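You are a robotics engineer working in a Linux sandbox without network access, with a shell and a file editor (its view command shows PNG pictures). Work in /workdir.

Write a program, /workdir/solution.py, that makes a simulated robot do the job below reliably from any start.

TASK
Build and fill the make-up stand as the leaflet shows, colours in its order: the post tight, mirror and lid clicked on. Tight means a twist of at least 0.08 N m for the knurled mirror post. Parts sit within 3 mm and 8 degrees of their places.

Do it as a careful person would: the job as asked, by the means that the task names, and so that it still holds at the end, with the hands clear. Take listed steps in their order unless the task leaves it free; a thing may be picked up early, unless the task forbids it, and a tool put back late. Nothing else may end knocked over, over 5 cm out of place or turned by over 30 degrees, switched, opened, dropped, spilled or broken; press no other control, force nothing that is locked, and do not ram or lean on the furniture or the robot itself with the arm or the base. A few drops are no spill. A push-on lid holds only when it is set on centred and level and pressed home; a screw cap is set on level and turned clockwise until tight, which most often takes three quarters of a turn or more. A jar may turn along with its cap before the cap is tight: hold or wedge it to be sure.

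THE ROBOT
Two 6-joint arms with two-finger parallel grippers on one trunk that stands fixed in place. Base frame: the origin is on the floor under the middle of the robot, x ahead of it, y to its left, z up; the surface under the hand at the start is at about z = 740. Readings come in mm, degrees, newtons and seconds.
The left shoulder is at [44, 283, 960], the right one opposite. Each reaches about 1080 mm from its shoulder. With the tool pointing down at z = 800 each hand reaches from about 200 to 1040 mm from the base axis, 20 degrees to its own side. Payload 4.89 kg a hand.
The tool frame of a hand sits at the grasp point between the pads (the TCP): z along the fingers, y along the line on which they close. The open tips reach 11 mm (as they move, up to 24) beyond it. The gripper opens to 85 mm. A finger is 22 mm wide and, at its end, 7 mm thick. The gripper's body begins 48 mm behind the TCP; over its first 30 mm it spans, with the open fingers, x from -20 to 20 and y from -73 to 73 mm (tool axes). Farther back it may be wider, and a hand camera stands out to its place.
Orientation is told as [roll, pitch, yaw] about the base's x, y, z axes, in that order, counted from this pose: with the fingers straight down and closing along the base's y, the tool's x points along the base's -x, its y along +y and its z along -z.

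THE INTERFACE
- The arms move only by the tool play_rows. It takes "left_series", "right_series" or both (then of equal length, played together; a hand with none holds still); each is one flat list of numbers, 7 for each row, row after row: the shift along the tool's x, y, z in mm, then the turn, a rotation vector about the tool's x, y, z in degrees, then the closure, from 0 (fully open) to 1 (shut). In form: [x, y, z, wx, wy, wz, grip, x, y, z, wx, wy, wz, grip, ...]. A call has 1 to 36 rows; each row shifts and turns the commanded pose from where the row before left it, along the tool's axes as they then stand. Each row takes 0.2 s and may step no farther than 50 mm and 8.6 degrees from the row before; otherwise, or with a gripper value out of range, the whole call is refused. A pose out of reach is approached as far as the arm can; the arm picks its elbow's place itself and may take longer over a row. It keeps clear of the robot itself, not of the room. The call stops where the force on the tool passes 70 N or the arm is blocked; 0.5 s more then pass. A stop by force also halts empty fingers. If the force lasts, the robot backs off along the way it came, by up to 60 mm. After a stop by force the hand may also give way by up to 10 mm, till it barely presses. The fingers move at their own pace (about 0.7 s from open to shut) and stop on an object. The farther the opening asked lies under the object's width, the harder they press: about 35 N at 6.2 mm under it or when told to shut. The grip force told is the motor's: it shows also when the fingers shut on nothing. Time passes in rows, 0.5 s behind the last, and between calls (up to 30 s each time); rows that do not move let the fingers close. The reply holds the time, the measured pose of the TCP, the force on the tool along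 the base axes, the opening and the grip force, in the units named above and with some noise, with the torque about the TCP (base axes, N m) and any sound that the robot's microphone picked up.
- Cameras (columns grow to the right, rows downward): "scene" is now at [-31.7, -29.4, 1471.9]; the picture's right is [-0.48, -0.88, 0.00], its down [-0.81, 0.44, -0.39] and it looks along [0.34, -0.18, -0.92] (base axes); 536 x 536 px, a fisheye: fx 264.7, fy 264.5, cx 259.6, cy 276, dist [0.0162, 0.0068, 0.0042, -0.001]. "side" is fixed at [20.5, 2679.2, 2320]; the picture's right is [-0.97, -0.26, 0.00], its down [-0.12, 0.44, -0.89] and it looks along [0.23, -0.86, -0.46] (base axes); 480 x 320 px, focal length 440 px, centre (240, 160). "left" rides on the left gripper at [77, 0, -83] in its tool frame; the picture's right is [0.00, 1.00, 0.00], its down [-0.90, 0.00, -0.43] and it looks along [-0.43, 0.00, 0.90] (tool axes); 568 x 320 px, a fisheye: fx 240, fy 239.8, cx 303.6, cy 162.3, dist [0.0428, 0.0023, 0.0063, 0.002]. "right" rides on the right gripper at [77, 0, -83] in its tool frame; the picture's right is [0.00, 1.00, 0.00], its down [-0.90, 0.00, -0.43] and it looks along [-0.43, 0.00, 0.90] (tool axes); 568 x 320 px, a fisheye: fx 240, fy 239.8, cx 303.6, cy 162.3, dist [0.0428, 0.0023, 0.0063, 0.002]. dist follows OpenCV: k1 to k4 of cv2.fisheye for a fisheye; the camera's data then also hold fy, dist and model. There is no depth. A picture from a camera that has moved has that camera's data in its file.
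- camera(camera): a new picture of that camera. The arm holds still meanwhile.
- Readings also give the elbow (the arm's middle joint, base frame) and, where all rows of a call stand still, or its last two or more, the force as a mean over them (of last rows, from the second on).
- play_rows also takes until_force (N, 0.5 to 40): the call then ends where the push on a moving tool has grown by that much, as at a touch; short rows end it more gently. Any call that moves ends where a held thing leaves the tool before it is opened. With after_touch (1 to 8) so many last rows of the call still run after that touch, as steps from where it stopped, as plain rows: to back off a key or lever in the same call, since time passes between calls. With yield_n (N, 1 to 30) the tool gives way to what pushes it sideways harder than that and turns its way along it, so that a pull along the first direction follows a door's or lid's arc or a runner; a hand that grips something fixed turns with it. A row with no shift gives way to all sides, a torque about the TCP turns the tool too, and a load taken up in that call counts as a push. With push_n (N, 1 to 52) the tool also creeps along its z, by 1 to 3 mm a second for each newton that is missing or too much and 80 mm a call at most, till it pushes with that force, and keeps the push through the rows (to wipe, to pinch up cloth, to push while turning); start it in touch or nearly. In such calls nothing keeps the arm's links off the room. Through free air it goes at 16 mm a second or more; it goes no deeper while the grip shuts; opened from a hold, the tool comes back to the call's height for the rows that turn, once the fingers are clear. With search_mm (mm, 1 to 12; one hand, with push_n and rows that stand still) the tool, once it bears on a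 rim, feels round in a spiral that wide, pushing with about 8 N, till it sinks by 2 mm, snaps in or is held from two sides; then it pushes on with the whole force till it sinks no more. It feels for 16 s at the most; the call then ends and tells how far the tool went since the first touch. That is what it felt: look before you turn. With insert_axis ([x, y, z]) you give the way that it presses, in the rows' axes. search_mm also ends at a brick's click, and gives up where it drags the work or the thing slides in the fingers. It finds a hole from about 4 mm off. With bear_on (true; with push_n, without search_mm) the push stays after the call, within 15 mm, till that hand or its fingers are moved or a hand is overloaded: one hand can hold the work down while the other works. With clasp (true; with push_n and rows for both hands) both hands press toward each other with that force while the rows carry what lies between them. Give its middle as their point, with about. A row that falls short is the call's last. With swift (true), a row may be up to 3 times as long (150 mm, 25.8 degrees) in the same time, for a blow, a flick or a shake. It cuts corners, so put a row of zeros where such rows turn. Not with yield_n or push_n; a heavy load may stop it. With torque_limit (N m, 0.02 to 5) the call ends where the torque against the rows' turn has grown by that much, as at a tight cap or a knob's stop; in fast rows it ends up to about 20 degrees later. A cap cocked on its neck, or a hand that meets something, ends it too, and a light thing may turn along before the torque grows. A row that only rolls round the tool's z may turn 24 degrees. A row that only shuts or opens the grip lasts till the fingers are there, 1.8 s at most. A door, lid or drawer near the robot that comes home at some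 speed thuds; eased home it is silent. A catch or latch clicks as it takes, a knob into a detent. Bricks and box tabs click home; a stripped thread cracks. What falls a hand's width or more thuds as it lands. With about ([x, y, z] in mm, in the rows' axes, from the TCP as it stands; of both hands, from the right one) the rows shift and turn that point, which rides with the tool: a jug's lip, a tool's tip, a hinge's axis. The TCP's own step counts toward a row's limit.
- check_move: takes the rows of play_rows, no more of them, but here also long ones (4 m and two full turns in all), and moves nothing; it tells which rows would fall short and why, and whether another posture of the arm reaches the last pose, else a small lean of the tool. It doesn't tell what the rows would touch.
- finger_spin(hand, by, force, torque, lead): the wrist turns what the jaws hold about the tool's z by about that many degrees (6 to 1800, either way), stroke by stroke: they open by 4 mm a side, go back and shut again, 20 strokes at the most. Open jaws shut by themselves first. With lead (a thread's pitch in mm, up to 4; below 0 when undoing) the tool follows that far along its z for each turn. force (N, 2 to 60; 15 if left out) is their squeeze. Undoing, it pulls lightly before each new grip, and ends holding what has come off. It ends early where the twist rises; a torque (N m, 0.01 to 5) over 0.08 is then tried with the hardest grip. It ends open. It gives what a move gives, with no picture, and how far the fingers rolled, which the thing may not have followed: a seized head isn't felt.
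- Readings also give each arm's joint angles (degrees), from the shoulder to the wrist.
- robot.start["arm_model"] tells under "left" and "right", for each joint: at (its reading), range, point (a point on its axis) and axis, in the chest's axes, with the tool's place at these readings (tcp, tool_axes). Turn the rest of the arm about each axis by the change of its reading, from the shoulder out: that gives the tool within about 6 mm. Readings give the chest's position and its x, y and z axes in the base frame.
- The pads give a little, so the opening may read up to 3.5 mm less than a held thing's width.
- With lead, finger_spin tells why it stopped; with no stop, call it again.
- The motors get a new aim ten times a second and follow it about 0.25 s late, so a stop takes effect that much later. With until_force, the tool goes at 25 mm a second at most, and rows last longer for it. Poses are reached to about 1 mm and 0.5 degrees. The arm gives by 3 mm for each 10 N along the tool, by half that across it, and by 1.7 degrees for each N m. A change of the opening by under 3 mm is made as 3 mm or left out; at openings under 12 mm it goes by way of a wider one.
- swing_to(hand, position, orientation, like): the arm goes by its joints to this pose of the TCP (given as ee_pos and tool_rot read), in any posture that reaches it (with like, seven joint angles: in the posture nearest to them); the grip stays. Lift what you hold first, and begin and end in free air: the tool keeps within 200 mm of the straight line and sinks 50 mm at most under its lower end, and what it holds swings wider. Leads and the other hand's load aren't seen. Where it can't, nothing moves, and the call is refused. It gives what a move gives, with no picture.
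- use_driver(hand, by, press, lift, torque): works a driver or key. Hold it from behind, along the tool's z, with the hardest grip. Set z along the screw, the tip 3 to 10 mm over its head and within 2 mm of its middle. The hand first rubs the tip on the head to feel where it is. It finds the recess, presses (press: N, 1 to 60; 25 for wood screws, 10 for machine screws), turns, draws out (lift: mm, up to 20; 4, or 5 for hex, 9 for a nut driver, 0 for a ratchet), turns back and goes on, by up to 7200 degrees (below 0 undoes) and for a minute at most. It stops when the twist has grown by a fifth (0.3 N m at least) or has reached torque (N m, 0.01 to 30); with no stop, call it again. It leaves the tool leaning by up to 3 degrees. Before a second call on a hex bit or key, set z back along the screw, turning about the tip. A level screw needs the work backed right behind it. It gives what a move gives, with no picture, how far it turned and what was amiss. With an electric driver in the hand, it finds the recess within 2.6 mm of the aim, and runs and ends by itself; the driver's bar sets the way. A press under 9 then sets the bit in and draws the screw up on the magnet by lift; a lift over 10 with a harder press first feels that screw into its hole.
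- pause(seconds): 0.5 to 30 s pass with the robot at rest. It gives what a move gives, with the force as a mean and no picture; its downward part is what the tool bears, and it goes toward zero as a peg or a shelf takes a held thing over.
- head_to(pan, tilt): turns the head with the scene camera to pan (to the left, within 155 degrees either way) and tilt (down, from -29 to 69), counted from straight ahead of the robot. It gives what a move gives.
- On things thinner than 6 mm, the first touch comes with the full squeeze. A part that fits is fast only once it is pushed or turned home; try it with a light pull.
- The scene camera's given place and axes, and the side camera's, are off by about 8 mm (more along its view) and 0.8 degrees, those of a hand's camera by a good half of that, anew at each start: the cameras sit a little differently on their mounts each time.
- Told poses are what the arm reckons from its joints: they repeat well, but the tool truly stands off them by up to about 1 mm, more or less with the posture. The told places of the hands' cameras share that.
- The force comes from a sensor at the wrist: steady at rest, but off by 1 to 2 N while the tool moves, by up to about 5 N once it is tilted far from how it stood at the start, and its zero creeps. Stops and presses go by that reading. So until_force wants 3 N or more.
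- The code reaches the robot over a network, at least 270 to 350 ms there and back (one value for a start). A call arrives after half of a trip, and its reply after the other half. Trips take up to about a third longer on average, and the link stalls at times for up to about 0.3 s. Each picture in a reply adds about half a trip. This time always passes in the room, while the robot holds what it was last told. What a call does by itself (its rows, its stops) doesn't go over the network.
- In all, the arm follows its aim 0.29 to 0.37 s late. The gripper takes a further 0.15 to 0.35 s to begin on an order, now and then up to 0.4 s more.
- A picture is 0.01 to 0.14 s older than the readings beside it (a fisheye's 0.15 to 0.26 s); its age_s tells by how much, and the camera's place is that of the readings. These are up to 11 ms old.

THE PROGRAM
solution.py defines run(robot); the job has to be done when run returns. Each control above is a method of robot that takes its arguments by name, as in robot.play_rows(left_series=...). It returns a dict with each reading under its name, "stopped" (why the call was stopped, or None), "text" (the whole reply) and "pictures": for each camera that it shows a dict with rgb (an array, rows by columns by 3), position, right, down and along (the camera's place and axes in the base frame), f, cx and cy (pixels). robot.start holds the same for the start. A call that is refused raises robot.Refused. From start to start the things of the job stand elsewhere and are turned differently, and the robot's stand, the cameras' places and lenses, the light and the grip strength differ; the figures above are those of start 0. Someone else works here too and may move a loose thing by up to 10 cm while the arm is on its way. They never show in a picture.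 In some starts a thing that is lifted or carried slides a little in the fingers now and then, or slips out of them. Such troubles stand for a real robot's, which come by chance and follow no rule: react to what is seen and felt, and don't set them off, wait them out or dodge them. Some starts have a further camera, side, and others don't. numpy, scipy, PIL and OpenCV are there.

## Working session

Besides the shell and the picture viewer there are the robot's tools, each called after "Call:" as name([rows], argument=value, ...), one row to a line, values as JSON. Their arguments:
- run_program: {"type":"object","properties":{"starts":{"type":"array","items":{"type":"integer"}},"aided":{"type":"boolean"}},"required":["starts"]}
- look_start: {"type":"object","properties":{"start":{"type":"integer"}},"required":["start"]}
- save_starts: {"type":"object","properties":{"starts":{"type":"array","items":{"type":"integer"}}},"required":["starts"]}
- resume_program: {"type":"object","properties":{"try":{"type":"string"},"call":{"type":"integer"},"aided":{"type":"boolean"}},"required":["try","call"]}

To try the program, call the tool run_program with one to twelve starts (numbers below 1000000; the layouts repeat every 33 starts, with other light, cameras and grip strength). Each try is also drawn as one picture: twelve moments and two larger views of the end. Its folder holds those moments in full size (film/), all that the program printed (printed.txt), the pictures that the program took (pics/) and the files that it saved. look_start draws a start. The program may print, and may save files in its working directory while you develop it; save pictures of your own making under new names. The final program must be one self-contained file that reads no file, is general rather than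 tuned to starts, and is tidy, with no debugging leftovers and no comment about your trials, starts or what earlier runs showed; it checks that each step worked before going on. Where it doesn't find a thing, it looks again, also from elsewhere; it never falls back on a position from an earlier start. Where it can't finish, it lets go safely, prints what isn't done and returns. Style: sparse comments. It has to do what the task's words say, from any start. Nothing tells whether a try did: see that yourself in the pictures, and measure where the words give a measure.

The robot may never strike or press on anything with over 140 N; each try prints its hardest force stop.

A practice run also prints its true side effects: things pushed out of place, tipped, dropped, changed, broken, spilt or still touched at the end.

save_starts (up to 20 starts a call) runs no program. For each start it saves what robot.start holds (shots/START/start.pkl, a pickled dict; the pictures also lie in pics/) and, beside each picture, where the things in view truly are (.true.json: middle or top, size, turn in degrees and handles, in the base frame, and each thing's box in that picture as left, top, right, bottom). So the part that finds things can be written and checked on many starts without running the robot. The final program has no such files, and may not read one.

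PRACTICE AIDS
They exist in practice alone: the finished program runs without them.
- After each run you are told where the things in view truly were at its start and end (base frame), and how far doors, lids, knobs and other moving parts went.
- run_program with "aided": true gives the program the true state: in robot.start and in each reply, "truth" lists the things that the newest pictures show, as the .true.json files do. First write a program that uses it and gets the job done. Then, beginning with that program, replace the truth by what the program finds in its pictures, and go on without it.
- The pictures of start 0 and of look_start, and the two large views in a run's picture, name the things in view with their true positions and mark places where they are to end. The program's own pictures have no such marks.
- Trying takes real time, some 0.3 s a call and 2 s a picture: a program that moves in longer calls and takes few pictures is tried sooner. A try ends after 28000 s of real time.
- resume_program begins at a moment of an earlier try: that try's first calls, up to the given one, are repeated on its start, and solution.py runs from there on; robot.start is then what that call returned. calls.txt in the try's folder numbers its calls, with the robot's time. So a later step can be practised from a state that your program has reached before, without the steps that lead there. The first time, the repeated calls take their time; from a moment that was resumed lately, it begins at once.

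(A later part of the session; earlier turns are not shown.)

Call:
run_program(starts=[310,311,312,313,314,315,316,317,318,319,320,321])

```text
start 310: the program ran to its end; ended at 1996 s after 687 calls; force stops 0; side effects: none; picture: runs/045_start310/film.png
truly, at the start (base frame, mm): bamboo stand base middle [889.0, -16.0, 755.0], turned -40.0 degrees; long divider middle [1000.0, 236.0, 763.0], turned -103.0 degrees; short divider middle [965.0, 285.0, 763.0], turned -103.0 degrees; short divider middle [921.0, 295.0, 763.0], turned -103.0 degrees; short divider middle [879.0, 304.0, 763.0], turned -103.0 degrees; black brush cup middle [677.0, 100.0, 783.0], turned -112.0 degrees; teal cotton pot middle [701.0, -230.0, 768.0], turned -175.0 degrees; red lipstick middle [627.0, -245.0, 776.0], turned 98.0 degrees; red nail polish middle [644.0, -162.0, 776.0], turned 41.0 degrees; orange lipstick middle [772.0, -210.0, 776.0], turned 133.0 degrees; orange nail polish middle [648.0, -381.0, 776.0], turned -131.0 degrees; pink lipstick middle [719.0, -300.0, 776.0], turned -5.0 degrees; pink nail polish middle [666.0, -304.0, 776.0], turned 129.0 degrees; purple lipstick middle [840.0, -233.0, 776.0], turned 167.0 degrees; purple nail polish middle [865.0, -455.0, 776.0], turned 29.0 degrees; knurled mirror post middle [709.0, 237.0, 751.0], turned -94.0 degrees
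truly, at the end (base frame, mm): bamboo stand base middle [810.0, -46.0, 755.0], turned -74.0 degrees; long divider middle [782.0, -55.0, 769.0], turned -74.0 degrees; short divider middle [782.0, -55.0, 769.0], turned -164.0 degrees; short divider middle [772.0, -20.0, 769.0], turned -164.0 degrees; short divider middle [792.0, -89.0, 769.0], turned -164.0 degrees; black brush cup middle [819.0, 68.0, 796.0], turned -117.0 degrees; teal cotton pot middle [878.0, -138.0, 781.0], turned -164.0 degrees; red lipstick middle [748.0, -8.0, 790.0], turned 102.0 degrees; red nail polish middle [783.0, 1.0, 790.0], turned 43.0 degrees; orange lipstick middle [760.0, -43.0, 790.0], turned 99.0 degrees; orange nail polish middle [794.0, -32.0, 790.0], turned -101.0 degrees; pink lipstick middle [769.0, -77.0, 790.0], turned 56.0 degrees; pink nail polish middle [803.0, -68.0, 790.0], turned 148.0 degrees; purple lipstick middle [779.0, -112.0, 790.0], turned 139.0 degrees; purple nail polish middle [813.0, -102.0, 790.0], turned 114.0 degrees; knurled mirror post middle [858.0, -32.0, 791.0], turned 40.0 degrees
Trying again: the post slipped out of the fingers

start 311: the program ran to its end; ended at 1806 s after 612 calls; force stops 0; side effects: none; picture: runs/045_start311/film.png
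truly, at the start (base frame, mm): bamboo stand base middle [737.0, -147.0, 755.0], turned 50.0 degrees; long divider middle [848.0, 168.0, 763.0], turned -94.0 degrees; short divider middle [806.0, 211.0, 763.0], turned -94.0 degrees; short divider middle [761.0, 214.0, 763.0], turned -94.0 degrees; short divider middle [718.0, 218.0, 763.0], turned -94.0 degrees; black brush cup middle [637.0, 138.0, 783.0], turned 78.0 degrees; teal cotton pot middle [965.0, -236.0, 768.0], turned 20.0 degrees; red lipstick middle [613.0, -431.0, 776.0], turned -27.0 degrees; red nail polish middle [685.0, -388.0, 776.0], turned 73.0 degrees; orange lipstick middle [827.0, -348.0, 776.0], turned -82.0 degrees; orange nail polish middle [806.0, -561.0, 776.0], turned -63.0 degrees; pink lipstick middle [779.0, -415.0, 776.0], turned -117.0 degrees; pink nail polish middle [950.0, -305.0, 776.0], turned -120.0 degrees; purple lipstick middle [737.0, -461.0, 776.0], turned 86.0 degrees; purple nail polish middle [911.0, -437.0, 776.0], turned 177.0 degrees; knurled mirror post middle [918.0, 75.0, 751.0], turned 178.0 degrees
truly, at the end (base frame, mm): bamboo stand base middle [732.0, -141.0, 755.0], turned 51.0 degrees; long divider middle [755.0, -159.0, 769.0], turned -129.0 degrees; short divider middle [755.0, -159.0, 769.0], turned -39.0 degrees; short divider middle [732.0, -187.0, 769.0], turned -39.0 degrees; short divider middle [778.0, -132.0, 769.0], turned -39.0 degrees; black brush cup middle [632.0, -200.0, 796.0], turned 80.0 degrees; teal cotton pot middle [768.0, -31.0, 781.0], turned 129.0 degrees; red lipstick middle [734.0, -212.0, 790.0], turned -35.0 degrees; red nail polish middle [707.0, -190.0, 790.0], turned 64.0 degrees; orange lipstick middle [757.0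, -185.0, 790.0], turned -64.0 degrees; orange nail polish middle [730.0, -163.0, 790.0], turned 70.0 degrees; pink lipstick middle [781.0, -158.0, 790.0], turned -15.0 degrees; pink nail polish middle [753.0, -135.0, 790.0], turned 22.0 degrees; purple nail polish middle [776.0, -107.0, 790.0], turned 132.0 degrees; knurled mirror post middle [693.0, -109.0, 791.0], turned -162.0 degrees; round stand mirror middle [693.0, -109.0, 868.0], turned 51.0 degrees
Trying again: the cup is not where it was

start 312: the program ran to its end; ended at 2046 s after 715 calls; force stops 0; side effects: none; picture: runs/045_start312/film.png
truly, at the start (base frame, mm): bamboo stand base middle [788.0, -106.0, 755.0], turned -85.0 degrees; long divider middle [910.0, 212.0, 763.0], turned -65.0 degrees; short divider middle [852.0, 230.0, 763.0], turned -65.0 degrees; short divider middle [812.0, 211.0, 763.0], turned -65.0 degrees; short divider middle [773.0, 193.0, 763.0], turned -65.0 degrees; black brush cup middle [635.0, 1.0, 783.0], turned -68.0 degrees; teal cotton pot middle [646.0, -234.0, 768.0], turned 53.0 degrees; red lipstick middle [914.0, -357.0, 776.0], turned -170.0 degrees; red nail polish middle [894.0, -433.0, 776.0], turned -147.0 degrees; orange lipstick middle [653.0, -487.0, 776.0], turned 127.0 degrees; orange nail polish middle [723.0, -309.0, 776.0], turned 157.0 degrees; pink lipstick middle [723.0, -429.0, 776.0], turned 88.0 degrees; pink nail polish middle [658.0, -127.0, 776.0], turned -126.0 degrees; purple lipstick middle [774.0, -532.0, 776.0], turned -24.0 degrees; purple nail polish middle [965.0, -146.0, 776.0], turned 21.0 degrees; knurled mirror post middle [623.0, 91.0, 751.0], turned 145.0 degrees
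truly, at the end (base frame, mm): bamboo stand base middle [775.0, -104.0, 755.0], turned -85.0 degrees; long divider middle [746.0, -106.0, 769.0], turned -85.0 degrees; short divider middle [746.0, -106.0, 769.0], turned 5.0 degrees; short divider middle [743.0, -70.0, 769.0], turned 5.0 degrees; short divider middle [749.0, -142.0, 769.0], turned 5.0 degrees; black brush cup middle [806.0, 7.0, 796.0], turned -78.0 degrees; teal cotton pot middle [825.0, -207.0, 781.0], turned 103.0 degrees; red lipstick middle [723.0, -54.0, 790.0], turned 143.0 degrees; red nail polish middle [758.0, -50.0, 790.0], turned -137.0 degrees; orange lipstick middle [725.0, -90.0, 790.0], turned 106.0 degrees; orange nail polish middle [761.0, -86.0, 790.0], turned 161.0 degrees; pink lipstick middle [729.0, -125.0, 790.0], turned 57.0 degrees; pink nail polish middle [765.0, -122.0, 790.0], turned -129.0 degrees; purple lipstick middle [732.0, -161.0, 790.0], turned -34.0 degrees; purple nail polish middle [769.0, -159.0, 790.0], turned 57.0 degrees; knurled mirror post middle [825.0, -99.0, 791.0], turned 46.0 degrees
Trying again: the red lipstick slipped out of the fingers
Trying again: the red lipstick is not where it was
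Trying again: the red lipstick is not where it was

start 313: the program ran to its end; ended at 1969 s after 681 calls; force stops 0; side effects: none; picture: runs/045_start313/film.png
truly, at the start (base frame, mm): bamboo stand base middle [773.0, -109.0, 755.0], turned -95.0 degrees; long divider middle [968.0, 165.0, 763.0], turned -103.0 degrees; short divider middle [932.0, 214.0, 763.0], turned -103.0 degrees; short divider middle [888.0, 224.0, 763.0], turned -103.0 degrees; short divider middle [847.0, 234.0, 763.0], turned -103.0 degrees; black brush cup middle [662.0, 174.0, 783.0], turned -172.0 degrees; teal cotton pot middle [909.0, -167.0, 768.0], turned -116.0 degrees; red lipstick middle [619.0, -433.0, 776.0], turned 0.0 degrees; red nail polish middle [911.0, -64.0, 776.0], turned 136.0 degrees; orange lipstick middle [810.0, -320.0, 776.0], turned 143.0 degrees; orange nail polish middle [590.0, -358.0, 776.0], turned -61.0 degrees; pink lipstick middle [858.0, -391.0, 776.0], turned -36.0 degrees; pink nail polish middle [620.0, -277.0, 776.0], turned -68.0 degrees; purple lipstick middle [941.0, -403.0, 776.0], turned 63.0 degrees; purple nail polish middle [865.0, -324.0, 776.0], turned -180.0 degrees; knurled mirror post middle [709.0, 80.0, 752.0], turned 5.0 degrees
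truly, at the end (base frame, mm): bamboo stand base middle [766.0, -111.0, 755.0], turned -96.0 degrees; long divider middle [737.0, -108.0, 769.0], turned -96.0 degrees; short divider middle [737.0, -108.0, 769.0], turned 174.0 degrees; short divider middle [741.0, -72.0, 769.0], turned 174.0 degrees; short divider middle [733.0, -144.0, 769.0], turned 174.0 degrees; black brush cup middle [818.0, -9.0, 796.0], turned 159.0 degrees; teal cotton pot middle [794.0, -223.0, 781.0], turned -103.0 degrees; red lipstick middle [725.0, -54.0, 790.0], turned 3.0 degrees; red nail polish middle [760.0, -57.0, 790.0], turned 143.0 degrees; orange lipstick middle [721.0, -89.0, 790.0], turned -176.0 degrees; orange nail polish middle [756.0, -92.0, 790.0], turned -63.0 degrees; pink lipstick middle [717.0, -124.0, 790.0], turned -59.0 degrees; pink nail polish middle [753.0, -128.0, 790.0], turned -80.0 degrees; purple lipstick middle [713.0, -160.0, 790.0], turned 107.0 degrees; purple nail polish middle [749.0, -164.0, 790.0], turned -117.0 degrees; knurled mirror post middle [816.0, -117.0, 791.0], turned 49.0 degrees
Trying again: the post slipped out of the fingers
Trying again: the pink lipstick slipped out of the fingers

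start 314: the program ran to its end; ended at 1816 s after 608 calls; force stops 0; side effects: none; picture: runs/045_start314/film.png
truly, at the start (base frame, mm): bamboo stand base middle [859.0, 135.0, 755.0], turned -91.0 degrees; long divider middle [955.0, 385.0, 763.0], turned -90.0 degrees; short divider middle [910.0, 425.0, 763.0], turned -90.0 degrees; short divider middle [865.0, 425.0, 763.0], turned -90.0 degrees; short divider middle [822.0, 425.0, 763.0], turned -90.0 degrees; black brush cup middle [668.0, 205.0, 783.0], turned 116.0 degrees; teal cotton pot middle [984.0, 48.0, 768.0], turned 13.0 degrees; red lipstick middle [712.0, -350.0, 776.0], turned 30.0 degrees; red nail polish middle [737.0, 177.0, 776.0], turned -33.0 degrees; orange lipstick middle [705.0, 10.0, 776.0], turned -99.0 degrees; orange nail polish middle [1039.0, -138.0, 776.0], turned 147.0 degrees; pink lipstick middle [976.0, -287.0, 776.0], turned -70.0 degrees; pink nail polish middle [915.0, -79.0, 776.0], turned -75.0 degrees; purple lipstick middle [710.0, -173.0, 776.0], turned 106.0 degrees; purple nail polish middle [785.0, -158.0, 776.0], turned -84.0 degrees; knurled mirror post middle [865.0, 563.0, 751.0], turned 153.0 degrees
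truly, at the end (base frame, mm): bamboo stand base middle [854.0, 136.0, 755.0], turned -91.0 degrees; long divider middle [824.0, 136.0, 769.0], turned -91.0 degrees; short divider middle [824.0, 136.0, 769.0], turned 179.0 degrees; short divider middle [825.0, 172.0, 769.0], turned 179.0 degrees; short divider middle [824.0, 101.0, 769.0], turned 179.0 degrees; black brush cup middle [895.0, 242.0, 796.0], turned 79.0 degrees; teal cotton pot middle [891.0, 27.0, 781.0], turned 18.0 degrees; red lipstick middle [806.0, 190.0, 790.0], turned 72.0 degrees; red nail polish middle [843.0, 190.0, 790.0], turned -31.0 degrees; orange lipstick middle [806.0, 154.0, 790.0], turned -122.0 degrees; orange nail polish middle [841.0, 153.0, 790.0], turned 166.0 degrees; pink lipstick middle [806.0, 119.0, 790.0], turned -34.0 degrees; pink nail polish middle [841.0, 117.0, 790.0], turned -52.0 degrees; purple lipstick middle [804.0, 82.0, 790.0], turned 94.0 degrees; purple nail polish middle [841.0, 81.0, 790.0], turned -27.0 degrees; knurled mirror post middle [904.0, 135.0, 791.0], turned 116.0 degrees
Trying again: the third short divider slipped out of the fingers

start 315: the program ran to its end; ended at 1720 s after 561 calls; force stops 0; side effects: none; picture: runs/045_start315/film.png
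truly, at the start (base frame, mm): bamboo stand base middle [834.0, 75.0, 755.0], turned 83.0 degrees; long divider middle [949.0, 366.0, 763.0], turned -99.0 degrees; short divider middle [911.0, 413.0, 763.0], turned -99.0 degrees; short divider middle [866.0, 420.0, 763.0], turned -99.0 degrees; short divider middle [824.0, 426.0, 763.0], turned -99.0 degrees; black brush cup middle [715.0, 348.0, 783.0], turned 110.0 degrees; teal cotton pot middle [627.0, 5.0, 768.0], turned -86.0 degrees; red lipstick middle [755.0, -300.0, 776.0], turned 72.0 degrees; red nail polish middle [797.0, -145.0, 776.0], turned -137.0 degrees; orange lipstick middle [872.0, -179.0, 776.0], turned 100.0 degrees; orange nail polish middle [649.0, -358.0, 776.0], turned -8.0 degrees; pink lipstick middle [757.0, -349.0, 776.0], turned -76.0 degrees; pink nail polish middle [698.0, 229.0, 776.0], turned 132.0 degrees; purple lipstick middle [897.0, -289.0, 776.0], turned 15.0 degrees; purple nail polish middle [669.0, -78.0, 776.0], turned 179.0 degrees; knurled mirror post middle [621.0, 215.0, 751.0], turned 142.0 degrees
truly, at the end (base frame, mm): bamboo stand base middle [824.0, 77.0, 755.0], turned 82.0 degrees; long divider middle [854.0, 73.0, 769.0], turned -98.0 degrees; short divider middle [854.0, 73.0, 769.0], turned 172.0 degrees; short divider middle [849.0, 38.0, 769.0], turned 173.0 degrees; short divider middle [859.0, 109.0, 769.0], turned 173.0 degrees; black brush cup middle [770.0, -24.0, 796.0], turned 68.0 degrees; teal cotton pot middle [799.0, 189.0, 781.0], turned -134.0 degrees; red lipstick middle [865.0, 18.0, 790.0], turned 166.0 degrees; red nail polish middle [829.0, 22.0, 790.0], turned -137.0 degrees; orange lipstick middle [869.0, 53.0, 790.0],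 turned 172.0 degrees; orange nail polish middle [834.0, 58.0, 790.0], turned -92.0 degrees; pink lipstick middle [874.0, 88.0, 790.0], turned 15.0 degrees; pink nail polish middle [839.0, 94.0, 790.0], turned -20.0 degrees; purple lipstick middle [878.0, 123.0, 790.0], turned 104.0 degrees; purple nail polish middle [844.0, 129.0, 790.0], turned 88.0 degrees; knurled mirror post middle [775.0, 84.0, 791.0], turned 94.0 degrees

start 316: the program ran to its end; ended at 1859 s after 613 calls; force stops 0; side effects: none; picture: runs/045_start316/film.png
truly, at the start (base frame, mm): bamboo stand base middle [841.0, -19.0, 755.0], turned 20.0 degrees; long divider middle [942.0, 263.0, 763.0], turned -93.0 degrees; short divider middle [899.0, 305.0, 763.0], turned -93.0 degrees; short divider middle [855.0, 308.0, 763.0], turned -93.0 degrees; short divider middle [812.0, 311.0, 763.0], turned -93.0 degrees; black brush cup middle [699.0, 253.0, 783.0], turned 9.0 degrees; teal cotton pot middle [767.0, -418.0, 768.0], turned 101.0 degrees; red lipstick middle [656.0, -356.0, 776.0], turned -157.0 degrees; red nail polish middle [884.0, -244.0, 776.0], turned -80.0 degrees; orange lipstick middle [617.0, 131.0, 776.0], turned -74.0 degrees; orange nail polish middle [959.0, -306.0, 776.0], turned -84.0 degrees; pink lipstick middle [716.0, -325.0, 776.0], turned -41.0 degrees; pink nail polish middle [650.0, -252.0, 776.0], turned 39.0 degrees; purple lipstick middle [834.0, -390.0, 776.0], turned -172.0 degrees; purple nail polish middle [810.0, -237.0, 776.0], turned 11.0 degrees; knurled mirror post middle [624.0, 203.0, 751.0], turned 164.0 degrees
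truly, at the end (base frame, mm): bamboo stand base middle [779.0, -52.0, 755.0], turned 63.0 degrees; long divider middle [805.0, -66.0, 769.0], turned -117.0 degrees; short divider middle [805.0, -66.0, 769.0], turned 153.0 degrees; short divider middle [789.0, -98.0, 769.0], turned 153.0 degrees; short divider middle [822.0, -33.0, 769.0], turned 153.0 degrees; black brush cup middle [694.0, -131.0, 796.0], turned 48.0 degrees; teal cotton pot middle [791.0, 62.0, 781.0], turned 108.0 degrees; red lipstick middle [797.0, -122.0, 790.0], turned -158.0 degrees; red nail polish middle [766.0, -105.0, 790.0], turned -97.0 degrees; orange lipstick middle [813.0, -90.0, 790.0], turned -92.0 degrees; orange nail polish middle [782.0, -74.0, 790.0], turned 39.0 degrees; pink lipstick middle [829.0, -58.0, 790.0], turned 65.0 degrees; pink nail polish middle [798.0, -42.0, 790.0], turned -166.0 degrees; purple lipstick middle [846.0, -26.0, 790.0], turned 125.0 degrees; purple nail polish middle [814.0, -10.0, 790.0], turned -31.0 degrees; knurled mirror post middle [734.0, -30.0, 791.0], turned 15.0 degrees
Trying again: the first short divider slipped out of the fingers

start 317: the program ran to its end; ended at 1710 s after 561 calls; force stops 0; side effects: none; picture: runs/045_start317/film.png
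truly, at the start (base frame, mm): bamboo stand base middle [744.0, 124.0, 755.0], turned -95.0 degrees; long divider middle [872.0, 430.0, 763.0], turned -71.0 degrees; short divider middle [816.0, 453.0, 763.0], turned -71.0 degrees; short divider middle [774.0, 439.0, 763.0], turned -71.0 degrees; short divider middle [733.0, 425.0, 763.0], turned -71.0 degrees; black brush cup middle [602.0, 205.0, 783.0], turned -1.0 degrees; teal cotton pot middle [938.0, 169.0, 768.0], turned 6.0 degrees; red lipstick middle [628.0, -223.0, 776.0], turned -157.0 degrees; red nail polish middle [881.0, -44.0, 776.0], turned 130.0 degrees; orange lipstick middle [603.0, 148.0, 776.0], turned -104.0 degrees; orange nail polish middle [668.0, -277.0, 776.0], turned -82.0 degrees; pink lipstick middle [763.0, -225.0, 776.0], turned -148.0 degrees; pink nail polish middle [861.0, -314.0, 776.0], turned -93.0 degrees; purple lipstick middle [871.0, 10.0, 776.0], turned -80.0 degrees; purple nail polish middle [613.0, 58.0, 776.0], turned 46.0 degrees; knurled mirror post middle [587.0, 373.0, 751.0], turned 163.0 degrees
truly, at the end (base frame, mm): bamboo stand base middle [739.0, 130.0, 755.0], turned -94.0 degrees; long divider middle [709.0, 133.0, 769.0], turned -94.0 degrees; short divider middle [709.0, 133.0, 769.0], turned -4.0 degrees; short divider middle [712.0, 168.0, 769.0], turned -4.0 degrees; short divider middle [707.0, 97.0, 769.0], turned -4.0 degrees; black brush cup middle [787.0, 236.0, 796.0], turned -7.0 degrees; teal cotton pot middle [771.0, 20.0, 781.0], turned 54.0 degrees; red lipstick middle [694.0, 188.0, 790.0], turned -133.0 degrees; red nail polish middle [729.0, 186.0, 790.0], turned 129.0 degrees; orange lipstick middle [692.0, 152.0, 790.0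], turned -145.0 degrees; orange nail polish middle [727.0, 149.0, 790.0], turned -85.0 degrees; pink lipstick middle [690.0, 116.0, 790.0], turned -112.0 degrees; pink nail polish middle [725.0, 112.0, 790.0], turned -91.0 degrees; purple lipstick middle [687.0, 79.0, 790.0], turned -107.0 degrees; purple nail polish middle [723.0, 77.0, 790.0], turned 69.0 degrees; knurled mirror post middle [789.0, 127.0, 791.0], turned 172.0 degrees

start 318: the program ran to its end; ended at 1936 s after 632 calls; force stops 0; side effects: none; picture: runs/045_start318/film.png
truly, at the start (base frame, mm): bamboo stand base middle [770.0, -175.0, 755.0], turned -175.0 degrees; long divider middle [872.0, 232.0, 763.0], turned -88.0 degrees; short divider middle [826.0, 270.0, 763.0], turned -88.0 degrees; short divider middle [781.0, 268.0, 763.0], turned -88.0 degrees; short divider middle [738.0, 267.0, 763.0], turned -88.0 degrees; black brush cup middle [624.0, 174.0, 783.0], turned 118.0 degrees; teal cotton pot middle [813.0, -504.0, 768.0], turned -32.0 degrees; red lipstick middle [716.0, -337.0, 776.0], turned -118.0 degrees; red nail polish middle [1005.0, -248.0, 776.0], turned -69.0 degrees; orange lipstick middle [701.0, -382.0, 776.0], turned -168.0 degrees; orange nail polish middle [966.0, -307.0, 776.0], turned -98.0 degrees; pink lipstick middle [650.0, -505.0, 776.0], turned -49.0 degrees; pink nail polish middle [622.0, -321.0, 776.0], turned -174.0 degrees; purple lipstick middle [853.0, -384.0, 776.0], turned 77.0 degrees; purple nail polish middle [977.0, -527.0, 776.0], turned 148.0 degrees; knurled mirror post middle [851.0, 3.0, 751.0], turned 145.0 degrees
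truly, at the end (base frame, mm): bamboo stand base middle [768.0, -169.0, 755.0], turned -174.0 degrees; long divider middle [765.0, -139.0, 769.0], turned 6.0 degrees; short divider middle [765.0, -139.0, 769.0], turned -84.0 degrees; short divider middle [800.0, -136.0, 769.0], turned -84.0 degrees; short divider middle [729.0, -143.0, 769.0], turned -84.0 degrees; black brush cup middle [879.0, -197.0, 796.0], turned 156.0 degrees; teal cotton pot middle [664.0, -220.0, 781.0], turned -22.0 degrees; red lipstick middle [816.0, -116.0, 790.0], turned 121.0 degrees; red nail polish middle [820.0, -152.0, 790.0], turned -136.0 degrees; orange lipstick middle [780.0, -119.0, 790.0], turned 165.0 degrees; orange nail polish middle [784.0, -155.0, 790.0], turned -148.0 degrees; pink lipstick middle [745.0, -124.0, 790.0], turned 18.0 degrees; pink nail polish middle [748.0, -159.0, 790.0], turned 136.0 degrees; purple lipstick middle [709.0, -127.0, 790.0], turned 50.0 degrees; purple nail polish middle [712.0, -162.0, 790.0], turned 151.0 degrees; knurled mirror post middle [773.0, -219.0, 791.0], turned 92.0 degrees
Trying again: the cup is not where it was

start 319: the program ran to its end; ended at 1450 s after 460 calls; force stops 0; side effects: none; picture: runs/045_start319/film.png
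truly, at the start (base frame, mm): bamboo stand base middle [820.0, 99.0, 755.0], turned -89.0 degrees; long divider middle [879.0, 403.0, 763.0], turned -97.0 degrees; short divider middle [839.0, 448.0, 763.0], turned -97.0 degrees; short divider middle [794.0, 453.0, 763.0], turned -97.0 degrees; short divider middle [752.0, 458.0, 763.0], turned -97.0 degrees; black brush cup middle [626.0, 374.0, 783.0], turned 164.0 degrees; teal cotton pot middle [885.0, -178.0, 768.0], turned 86.0 degrees; red lipstick middle [809.0, -264.0, 776.0], turned -1.0 degrees; red nail polish middle [674.0, -67.0, 776.0], turned 71.0 degrees; orange lipstick middle [684.0, -158.0, 776.0], turned -124.0 degrees; orange nail polish middle [655.0, 10.0, 776.0], turned 31.0 degrees; pink lipstick middle [762.0, -209.0, 776.0], turned -42.0 degrees; pink nail polish middle [601.0, -195.0, 776.0], turned -137.0 degrees; purple lipstick middle [624.0, 132.0, 776.0], turned 179.0 degrees; purple nail polish middle [704.0, -370.0, 776.0], turned -35.0 degrees; knurled mirror post middle [676.0, 219.0, 751.0], turned -78.0 degrees
truly, at the end (base frame, mm): bamboo stand base middle [815.0, 97.0, 755.0], turned -89.0 degrees; long divider middle [785.0, 97.0, 769.0], turned -89.0 degrees; short divider middle [785.0, 97.0, 769.0], turned -179.0 degrees; short divider middle [784.0, 133.0, 769.0], turned -179.0 degrees; short divider middle [785.0, 61.0, 769.0], turned -179.0 degrees; black brush cup middle [853.0, 206.0, 796.0], turned 112.0 degrees; teal cotton pot middle [857.0, -10.0, 781.0], turned 119.0 degrees; red lipstick middle [809.0, -264.0, 776.0], turned -1.0 degrees; red nail polish middle [674.0, -67.0, 776.0], turned 71.0 degrees; orange lipstick middle [684.0, -158.0,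 776.0], turned -124.0 degrees; orange nail polish middle [655.0, 10.0, 776.0], turned 31.0 degrees; pink lipstick middle [762.0, -209.0, 776.0], turned -42.0 degrees; pink nail polish middle [601.0, -195.0, 776.0], turned -137.0 degrees; purple lipstick middle [624.0, 132.0, 776.0], turned 179.0 degrees; purple nail polish middle [704.0, -370.0, 776.0], turned -35.0 degrees; knurled mirror post middle [864.0, 98.0, 791.0], turned -152.0 degrees
Trying again: the third short divider does not go in
Trying again: the lid is not where it was
Trying again: the left hand has no room there
Trying again: the left hand has no room there
Trying again: the left hand has no room there
Trying again: the left hand has no room there
Trying again: the left hand has no room there
Trying again: the left hand has no room there
Trying again: the left hand has no room there
Stopped: the left hand has no room there
Not done: lid, red polish, orange polish, pink polish, purple polish, red lipstick, orange lipstick, pink lipstick, purple lipstick

start 320: the program ran to its end; ended at 1953 s after 640 calls; force stops 0; side effects: none; picture: runs/045_start320/film.png
truly, at the start (base frame, mm): bamboo stand base middle [907.0, -97.0, 755.0], turned -60.0 degrees; long divider middle [900.0, 222.0, 763.0], turned -75.0 degrees; short divider middle [846.0, 249.0, 763.0], turned -75.0 degrees; short divider middle [802.0, 237.0, 763.0], turned -75.0 degrees; short divider middle [761.0, 226.0, 763.0], turned -75.0 degrees; black brush cup middle [653.0, -97.0, 783.0], turned -88.0 degrees; teal cotton pot middle [690.0, -255.0, 768.0], turned -40.0 degrees; red lipstick middle [793.0, -537.0, 776.0], turned -95.0 degrees; red nail polish middle [725.0, -87.0, 776.0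], turned -89.0 degrees; orange lipstick middle [662.0, 56.0, 776.0], turned 22.0 degrees; orange nail polish middle [615.0, -435.0, 776.0], turned -167.0 degrees; pink lipstick middle [611.0, -220.0, 776.0], turned -146.0 degrees; pink nail polish middle [927.0, -422.0, 776.0], turned -6.0 degrees; purple lipstick middle [635.0, -375.0, 776.0], turned -15.0 degrees; purple nail polish middle [972.0, -372.0, 776.0], turned -65.0 degrees; knurled mirror post middle [698.0, -16.0, 751.0], turned 93.0 degrees
truly, at the end (base frame, mm): bamboo stand base middle [831.0, -42.0, 755.0], turned -94.0 degrees; long divider middle [801.0, -40.0, 769.0], turned -94.0 degrees; short divider middle [801.0, -40.0, 769.0], turned -4.0 degrees; short divider middle [804.0, -4.0, 769.0], turned -4.0 degrees; short divider middle [799.0, -76.0, 769.0], turned -4.0 degrees; black brush cup middle [878.0, 62.0, 796.0], turned -93.0 degrees; teal cotton pot middle [863.0, -152.0, 781.0], turned -4.0 degrees; red lipstick middle [788.0, 15.0, 790.0], turned -92.0 degrees; red nail polish middle [823.0, 11.0, 790.0], turned -90.0 degrees; orange lipstick middle [784.0, -21.0, 790.0], turned 28.0 degrees; orange nail polish middle [820.0, -24.0, 790.0], turned -150.0 degrees; pink lipstick middle [782.0, -57.0, 790.0], turned -153.0 degrees; pink nail polish middle [817.0, -59.0, 790.0], turned -3.0 degrees; purple lipstick middle [779.0, -94.0, 790.0], turned 39.0 degrees; purple nail polish middle [814.0, -96.0, 790.0], turned 2.0 degrees; knurled mirror post middle [881.0, -46.0, 791.0], turned -173.0 degrees

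start 321: the program ran to its end; ended at 1720 s after 595 calls; force stops 0; side effects: none; picture: runs/045_start321/film.png
truly, at the start (base frame, mm): bamboo stand base middle [793.0, 45.0, 755.0], turned -87.0 degrees; long divider middle [806.0, 303.0, 763.0], turned -93.0 degrees; short divider middle [763.0, 345.0, 763.0], turned -93.0 degrees; short divider middle [718.0, 348.0, 763.0], turned -93.0 degrees; short divider middle [675.0, 350.0, 763.0], turned -93.0 degrees; black brush cup middle [790.0, 483.0, 783.0], turned 88.0 degrees; teal cotton pot middle [939.0, 14.0, 768.0], turned -174.0 degrees; red lipstick middle [777.0, -195.0, 776.0], turned 94.0 degrees; red nail polish middle [819.0, -267.0, 776.0], turned 158.0 degrees; orange lipstick middle [654.0, -337.0, 776.0], turned 162.0 degrees; orange nail polish middle [755.0, -253.0, 776.0], turned 145.0 degrees; pink lipstick middle [914.0, -307.0, 776.0], turned 148.0 degrees; pink nail polish middle [679.0, -200.0, 776.0], turned 37.0 degrees; purple lipstick middle [734.0, -364.0, 776.0], turned -113.0 degrees; purple nail polish middle [903.0, -235.0, 776.0], turned -90.0 degrees; knurled mirror post middle [637.0, -42.0, 751.0], turned 68.0 degrees
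truly, at the end (base frame, mm): bamboo stand base middle [785.0, 45.0, 755.0], turned -87.0 degrees; long divider middle [755.0, 43.0, 769.0], turned -87.0 degrees; short divider middle [755.0, 43.0, 769.0], turned -177.0 degrees; short divider middle [753.0, 79.0, 769.0], turned -176.0 degrees; short divider middle [757.0, 7.0, 769.0], turned -177.0 degrees; black brush cup middle [819.0, 155.0, 796.0], turned 36.0 degrees; teal cotton pot middle [831.0, -60.0, 781.0], turned -95.0 degrees; red lipstick middle [733.0, 95.0, 790.0], turned 84.0 degrees; red nail polish middle [769.0, 98.0, 790.0], turned 162.0 degrees; orange lipstick middle [736.0, 59.0, 790.0], turned -143.0 degrees; orange nail polish middle [771.0, 61.0, 790.0], turned 152.0 degrees; pink lipstick middle [738.0, 23.0, 790.0], turned -166.0 degrees; pink nail polish middle [773.0, 24.0, 790.0], turned 34.0 degrees; purple lipstick middle [740.0, -12.0, 790.0], turned -60.0 degrees; purple nail polish middle [776.0, -11.0, 790.0], turned -23.0 degrees; knurled mirror post middle [834.0, 47.0, 791.0], turned 179.0 degrees
```

```bash
cd /workdir; n=$(grep -n "pick pot" runs/045_start319/log.txt | tail -1 | cut -d: -f1); tail -n +$n runs/045_start319/log.txt | grep -v "settle\|press" | cut -c1-190 | head -90
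```

```text
pick pot right 2.1 tilt 0 yaw 15 [ 888.13 -179.12  787.35]
  resync [-1.73  1.82 -0.65]
  look 76 right 1322.1 [ 888.5 -178.9  831.6]
   rate 0.54 0.52 0.58 0.01 [ 886. -179.  767.] 0
locate pot 0.89 (array([ 886., -179.,  767.]), 0)
  elsewhere 0.54 0.54 [-2.55  0.38 -0.  ]
  track pot 0.54 [-2.54  0.37 -0.  ]
  mouth 1.0 0.84 0.06
  gripped 46.8 [-0.19 -0.51 -0.25] [-0.7 -0.3  0. ]
place pot right 1.6 yaw 46 [857.11  -9.92 754.  ]
  look 77 right 1342.2 [857.8 -10.  831.7]
  track base 0.7 [-1.24 -0.33 -0.  ]
  in hand 0.83 slide 0.0 swing 0 unslid 0.83 0.65 [-0.06 -0.44  0.38] [ 0.05 -0.01 -0.  ]
  look 78 right 1347.9 [856.8 -10.1 815. ]
  track base 0.78 [ 0.08  0.23 -0.  ]
  in hand 0.71 slide 0.0 swing 0 unslid 0.71 0.67 [-0.08 -0.18  0.05] [ 0.03  0.05 -0.  ]
   right 1357.3 [856.7  -9.5 801.8] [ 0.1 -0.4  0.8] 46.8 []
  lowered [-0.13 -0.46  0.23]
  look 79 right 1362.5 [856.3  -9.8 846.2]
  track base 0.69 [ 0.15 -0.25 -0.  ]
  mouth 1.0 0.83 0.02
  seated pot 0.57 0.36 [ 0.24  0.39 -0.26] 0.1
pick lid left 6.3 tilt 30 yaw -53 [1000.73  142.88  777.37]
  resync [-1.13 -1.88  0.13]
  look 80 left 1383.5 [1001.1  142.8  812.5]
   rate 0.64 0.68 0.55 -0.01 [959.  95. 752.] 0
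locate lid 0.96 (array([959.,  95., 752.]), 0)
  elsewhere 0.06 0.65 [-48.53 -39.07   0.  ]
  track lid 0.65 [-48.53 -39.07   0.  ]
  look 81 left 1393.2 [888.2 106.1 955.2]
  look 82 left 1399.1 [896.3 117.1 955.1]
  look 83 left 1405.0 [896.8 131.1 955.1]
   rate 0.83 0.81 0.69 -0.01 [958.  96. 751.] 1
   rate 0.81 0.8 0.68 0.09 [958.  97. 752.] 0
   rate 0.83 0.83 0.68 -0.02 [958.  96. 751.] 2
   rate 0.81 0.82 0.69 0.09 [958.  97. 752.] 0
   rate 0.05 -0.97 -0.16 0.07 [1007.  134.  752.] 0
   rate 0.81 0.79 0.69 0.09 [958.  96. 752.] 1
locate lid 1.3 (array([958.,  97., 752.]), 0)
  look 84 left 1420.5 [894.4 103.8 944. ]
  look 85 left 1426.4 [899.2 117.3 944.2]
  look 86 left 1432.8 [903.9 130.  944. ]
   rate 0.84 0.81 0.69 0.01 [958.  97. 752.] 2
   rate 0.84 0.8 0.7 0.09 [958.  97. 752.] 0
   rate 0.84 0.81 0.69 0.01 [958.  97. 752.] 2
   rate 0.83 0.79 0.69 0.09 [958.  97. 752.] 0
   rate 0.84 0.8 0.69 0.01 [958.  97. 752.] 2
   rate 0.83 0.8 0.7 0.09 [958.  97. 752.] 0
   rate 0.05 -0.97 -0.16 0.07 [1007.  134.  752.] 0
   rate 0.84 0.82 0.7 0.09 [958.  97. 752.] 1
locate lid 1.33 (array([958.,  97., 752.]), 1)
TROUBLE the lid is not where it was
pick lid left 6.2 tilt 16 yaw -69 [955.71 101.25 776.51]
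TROUBLE the left hand has no room there
pick lid left 6.6 tilt 16 yaw 111 [955.71 101.25 776.51]
TROUBLE the left hand has no room there
pick lid left 6.9 tilt 31 yaw -84 [956.22 107.41 777.24]
TROUBLE the left hand has no room there
pick lid left 7.2 tilt 31 yaw 96 [956.22 107.41 777.24]
TROUBLE the left hand has no room there
pick lid left 8.6 tilt 16 yaw 126 [954.13 101.3  779.38]
TROUBLE the left hand has no room there
pick lid left 11.2 tilt 16 yaw -69 [955.71 101.25 776.51]
TROUBLE the left hand has no room there
pick lid left 11.6 tilt 16 yaw 111 [955.71 101.25 776.51]
TROUBLE the left hand has no room there
pick lid left 11.9 tilt 31 yaw -84 [956.22 107.41 777.24]
TROUBLE the left hand has no room there
  resync [-1.3 -2.1 -0.3]
```

View /workdir/runs/045_start319/film.png

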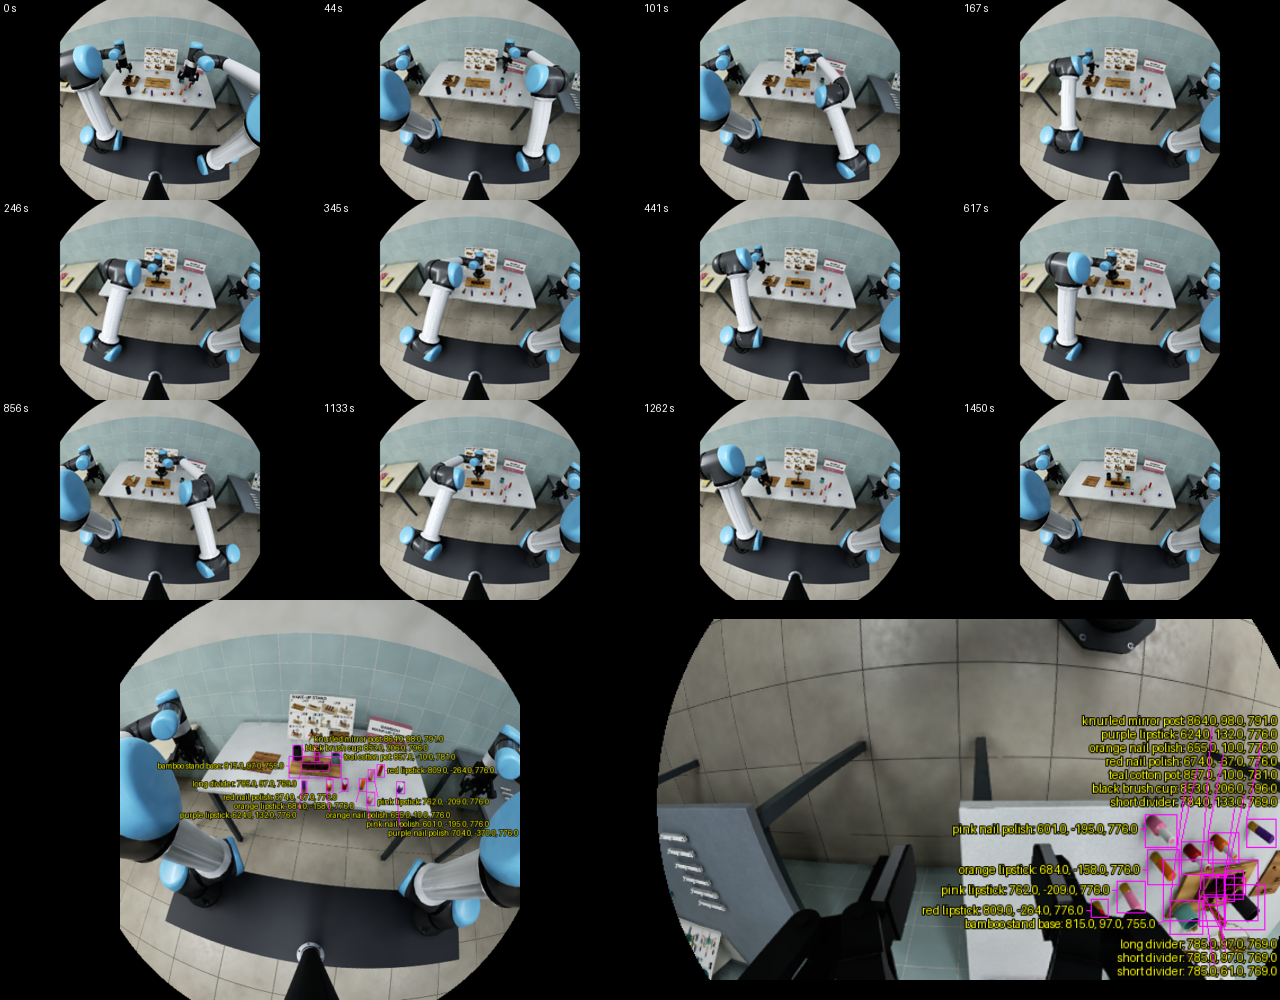

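```bash
cd /workdir; sed -n 92,215p src/e_plan.py; grep -n "class Trouble" -A22 src/a_geom.py | cut -d- -f2- ; sed -n 1,40p dev.py
```

```text
def effort(arm, tools, steepest=STEEPEST):
    """A rating of tool poses by tilt, reach and twist of the wrist; infinite where the arm can't work."""
    flat = tools.reshape(-1, 4, 4)
    joints, spare, _ = arm.posture(flat)
    spare = np.minimum(spare, arm.spare(shifted(flat, 45 * Z)))
    tilt, wrist = angle(flat[:, :3, 2], -Z), np.abs(joints[:, 5])
    cost = tilt / 15 + np.maximum(tilt - 50, 0) / 5 + np.maximum(30 - spare, 0) / 15
    cost += wrist / 300 + np.maximum(wrist - 140, 0) / 10
    failures = sum((norm((flat - tool)[:, :2, 3]) < 30) & (np.abs(flat - tool)[:, :3, :3].max((1, 2)) < 0.2)
                   for tool in arm.barred)
    return np.where((spare > 5) & (tilt < steepest) & (failures < 3), cost + 5 * failures, np.inf).reshape(tools.shape[:-2])


def hold_costs(arm, thing, at, grasp, steepest=None):
    """A rating of taking a thing at a pose or, with a limit to the tool's tilt, of leaving it there; one for each turn."""
    tools, others = at @ turns_of(thing) @ grasp.tool, arm.world.scene(thing) + arm.world.fixtures
    costs, opening = effort(arm, tools, steepest or STEEPEST), grasp.width + LEAVE_GAP if steepest else grasp.opening
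    for rise, width in ((0, grasp.width), (0, opening), (15, opening), (40, opening)):
        open_to = np.flatnonzero(costs < np.inf)
        room = arm.room(shifted(tools, rise * backwards(tools))[open_to], width, others, table_factor=3)
        costs[open_to] += np.where(room > 0.4, 2 / np.clip(room, 0.4, 12), np.inf)
    return costs


def plan(arms, thing, start, goal, steepest=STEEPEST):
    """The best way for one arm to take a thing from one pose to another, or None."""
    turns, listed, options = turns_of(thing), grasps_of(thing), []
    tools = turns @ np.array([grasp.tool for grasp in listed])[:, None]
    for arm in arms:
        bounds = effort(arm, start @ tools).min(1) + effort(arm, goal @ tools, steepest).min(1)
        options += [(bound + grasp.cost + 1, arm, grasp) for bound, grasp in zip(bounds, listed)]
    best = Plan(np.inf, None, None)
    for bound, arm, grasp in sorted(options, key=lambda option: option[0]):
        if bound >= best.cost:
            break
        taking = hold_costs(arm, thing, start, grasp)
        if taking.min() < best.cost:
            cost = grasp.cost + taking.min() + hold_costs(arm, thing, goal, grasp, steepest).min()
            if cost < best.cost:
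                best = Plan(cost, arm, grasp._replace(tool=turns[taking.argmin()] @ grasp.tool))
    return best if best.arm else None


def holds(arm, thing, at, steepest=None):
    """All ways in which an arm can hold a thing at a pose, the best first."""
    options = []
    for grasp in grasps_of(thing):
        costs = hold_costs(arm, thing, at, grasp, steepest) + grasp.cost
        options += [Plan(costs[i], arm, grasp._replace(tool=turns_of(thing)[i] @ grasp.tool))
                    for i in np.argsort(costs)[:2] if costs[i] < np.inf]
    return sorted(options, key=lambda option: option.cost)


def plan_handover(giver, thing, goal, steepest):
    """How one arm takes a thing, where it holds it out, and how the other takes it over for the goal."""
    taker, turns, best = giver.other, turns_of(thing), (np.inf,)
    rolls = rot(np.array([(0, 0, yaw) for yaw in (0, -25, 25)]))[:, None] @ rot(np.arange(0, 360, 20)[:, None] * Y)
    for give, take in itertools.product(holds(giver, thing, thing.at)[:12], holds(taker, thing, goal, steepest)[:30]):
        if give.cost + take.cost + 6 > best[0]:
            continue
        first, seconds = give.grasp.tool, turns[::1 + (len(turns) > 2)] @ take.grasp.tool
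        points, radii = hand_points(round(take.grasp.opening))
        shape = hand_shape(round(give.grasp.opening))
        for second in seconds[angle(seconds[:, :3, 2], first[:3, 2]) > 55]:
            room = (shape.distance(apply(inv(first) @ second, points)) - radii).min()
            if room < 3:
                continue
            apart = unit(first[:3, 2] - second[:3, 2]) * -SIDES[giver.side]
            aside = unit(np.cross(apart, (0.3, 0.5, 0.8)))
            axes = rolls.reshape(-1, 3, 3) @ np.array([aside, apart, np.cross(aside, apart)])
            meetings = pose(MEETING - axes @ thing.shape.centre, axes)
            costs = give.cost + take.cost + 12 / min(room, 20) + sum(
                effort(arm, meetings @ tool, 110) / 3 for arm, tool in ((giver, first), (taker, second)))
            if costs.min() < best[0]:
                best = costs.min(), give, meetings[costs.argmin()], take._replace(grasp=take.grasp._replace(tool=second))
    return best[1:]


def plan_drag(world, arms, thing):
    """With which arm and from which pose shut fingers can draw a thing to where it is easier to take, and the shift."""
    others, skin, best = world.scene(thing) + world.fixtures, thing.shape.uncut.skin(3)[0], (np.inf,)
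    points, floor = apply(thing.at, skin), Floor(world.scene(thing))
    spot = (*thing.centre[:2], points[norm((points - thing.centre)[:, :2]) < 8, 2].max())
    tools = np.array([tool_pose(spot, yaw, pitch) @ pose((11 * np.sign(pitch), 0, -tip_reach(0)))
                      for yaw in range(0, 360, 30) for pitch in (0, -20, 20, -40, 40, 60)])
    for shift in (length * turn[:3, 0] for length in (15, 35, 70) for turn in AROUND[::2]):
        way = np.linspace(0, 1, 8)[:, None] * shift
        if (clearance(points + way[1:, None] + 4 * Z, 0 * skin[:, 0], others).min() < -1
                or world.table.margin(points + shift).min() < 20):
            continue
        after = floor.settle(skin, nearest_rest(thing, shifted(thing.at, shift))[1][None])[0]
        price = min([hold.cost for arm in arms for hold in holds(arm, thing, after)] + [40])
        price += norm(after[:3, 3] - MEETING) / 30 + 30 / norm(shift) + RANDOM.random()
        for arm in arms:
            drawn = shifted(tools[:, None], way[[0, 3, 5, 7]])
            costs = price + effort(arm, drawn).max(1) / 3 + np.where(arm.room(drawn, 0, others).min(1) > 2, 0, np.inf)
            if costs.min() < best[0]:
                best = costs.min(), arm, tools[costs.argmin()], shift
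    return best[1:]


def footprint_gaps(thing, poses, points):
    """How far the points lie from the outline of a thing at each of the poses."""
    local = apply(inv(poses), points)[..., :2] - thing.shape.centre[:2]
    return norm(np.maximum(np.abs(local) - (thing.shape.high - thing.shape.low)[:2] / 2, 0))


def top_of(thing):
    return apply(thing.at, thing.shape.skin(12)[0])[:, 2].max()


def low_points(thing):
    points = apply(thing.at, thing.shape.skin(12)[0])
    return points[points[:, 2] < TABLE + 130]


def resting(thing, spot, yaw, tilt):
    axes = rot(yaw * Z) @ rot(tilt * X)
    lowest = (thing.shape.skin(1.5)[0] @ axes[2]).min()
    return pose(spot - axes @ thing.shape.centre * (1, 1, 0) - lowest * Z, axes)


def stagings(world, thing, tilts, users, keep_out, bringer=None):
32:class Trouble(Exception):
    """A step did not work out; the job looks again and retries, as often as its patience allows."""
    patience = 8


class NoWay(Trouble):
    """A pose can't be reached."""


class Missing(Trouble):
    """A thing is nowhere to be seen."""
    patience = 3


class Moved(Trouble):
    """A thing is not where it was."""


# ---------------------------------------------------------------- geometry

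def rot(vector):
    return Rotation.from_rotvec(np.radians(vector)).as_matrix()

import pickle,glob,json,sys,time
exec(''.join(open(f).read() for f in sorted(glob.glob('/workdir/src/[a-x]_*.py'))))
from mont import mont
from kin import truth
np.set_printoptions(precision=2,suppress=True,linewidth=170)
TEX=pickle.load(open('/workdir/texcal.pkl','rb'))
def mount_of(x): return pose(x[:3],rot(x[3:6]))
def loadview(f,hand,mount):
    d=pickle.load(open(f,'rb'));r=d['r']
    return View(d['p'],mount,None,pose(r[hand+'_ee_pos'],Rotation.from_euler('xyz',r[hand+'_tool_rot'],degrees=True).as_matrix()@DOWN),r[hand+'_width'])
def survey(s,cal=True,names='s0 s1 s2 s3'):
    V=[]
    for h in SIDES:
        m=mount_of(TEX[s,h]) if cal else np.eye(4)
        V+=[loadview(f'runs/006_start{s}/{h}_{n}.pkl',h,m) for n in names.split()]
    return V
def true_things(s):
    out=[]
    for t in truth(s):
        n=t['name'];k={'bamboo stand base':'base','black brush cup':'cup','teal cotton pot':'pot'}.get(n,n.replace(' nail',''))
        if k in SHAPES: out.append(Thing(k,SHAPES[k],standing(*t['centre'][:2],t['yaw'],748 if 'divider' in k else 740)))
        if k=='long divider':
            r=out[-1].at@pose((0,-65,-8));out+=[Thing('rack',SHAPES['rack'],r),Thing('mirror',SHAPES['mirror'],r@standing(55,-30,90,8))]
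    return out
def overlay(v,things,k=2,hand=True):
    im=cv2.resize(np.clip(v.image*175,0,255).astype(np.uint8),None,fx=k,fy=k,interpolation=cv2.INTER_CUBIC)
    things=[t for t in things if t.at is not None]+[v.hand]
    for t in things[:None if hand else -1]:
        P=apply(t.at,t.shape.outline(apply(inv(t.at),v.eye))[0])[::2]
        d=cast(things,v.eye,unit(P-v.eye))[0];uv=v.project(P[d>norm(P-v.eye)-2]);uv=uv[v.inside(uv)]
        uv=np.round((uv+.5)*k-.5).astype(int);im[uv[:,1],uv[:,0]]=(0,255,0) if t is not v.hand else (0,200,255)
    return im
def crop(im,v,p,r,k=2):
    c=((v.project(np.asarray(p,float))+.5)*k).astype(int);r=int(r*k);im=np.pad(im,((r,r),(r,r),(0,0)));c=np.clip(c,0,np.array(im.shape[1::-1])-2*r);return im[c[1]:c[1]+2*r,c[0]:c[0]+2*r]
def log(*w): print(*w)
def first_look(V):
    W=World();R={};W.table=Table(V)
    for t in (W.base,W.rack):
        R[t.name]=W.locate(t,V);W.calibrate(V,(8,5,3,2))
    for t in W.things.values():
```

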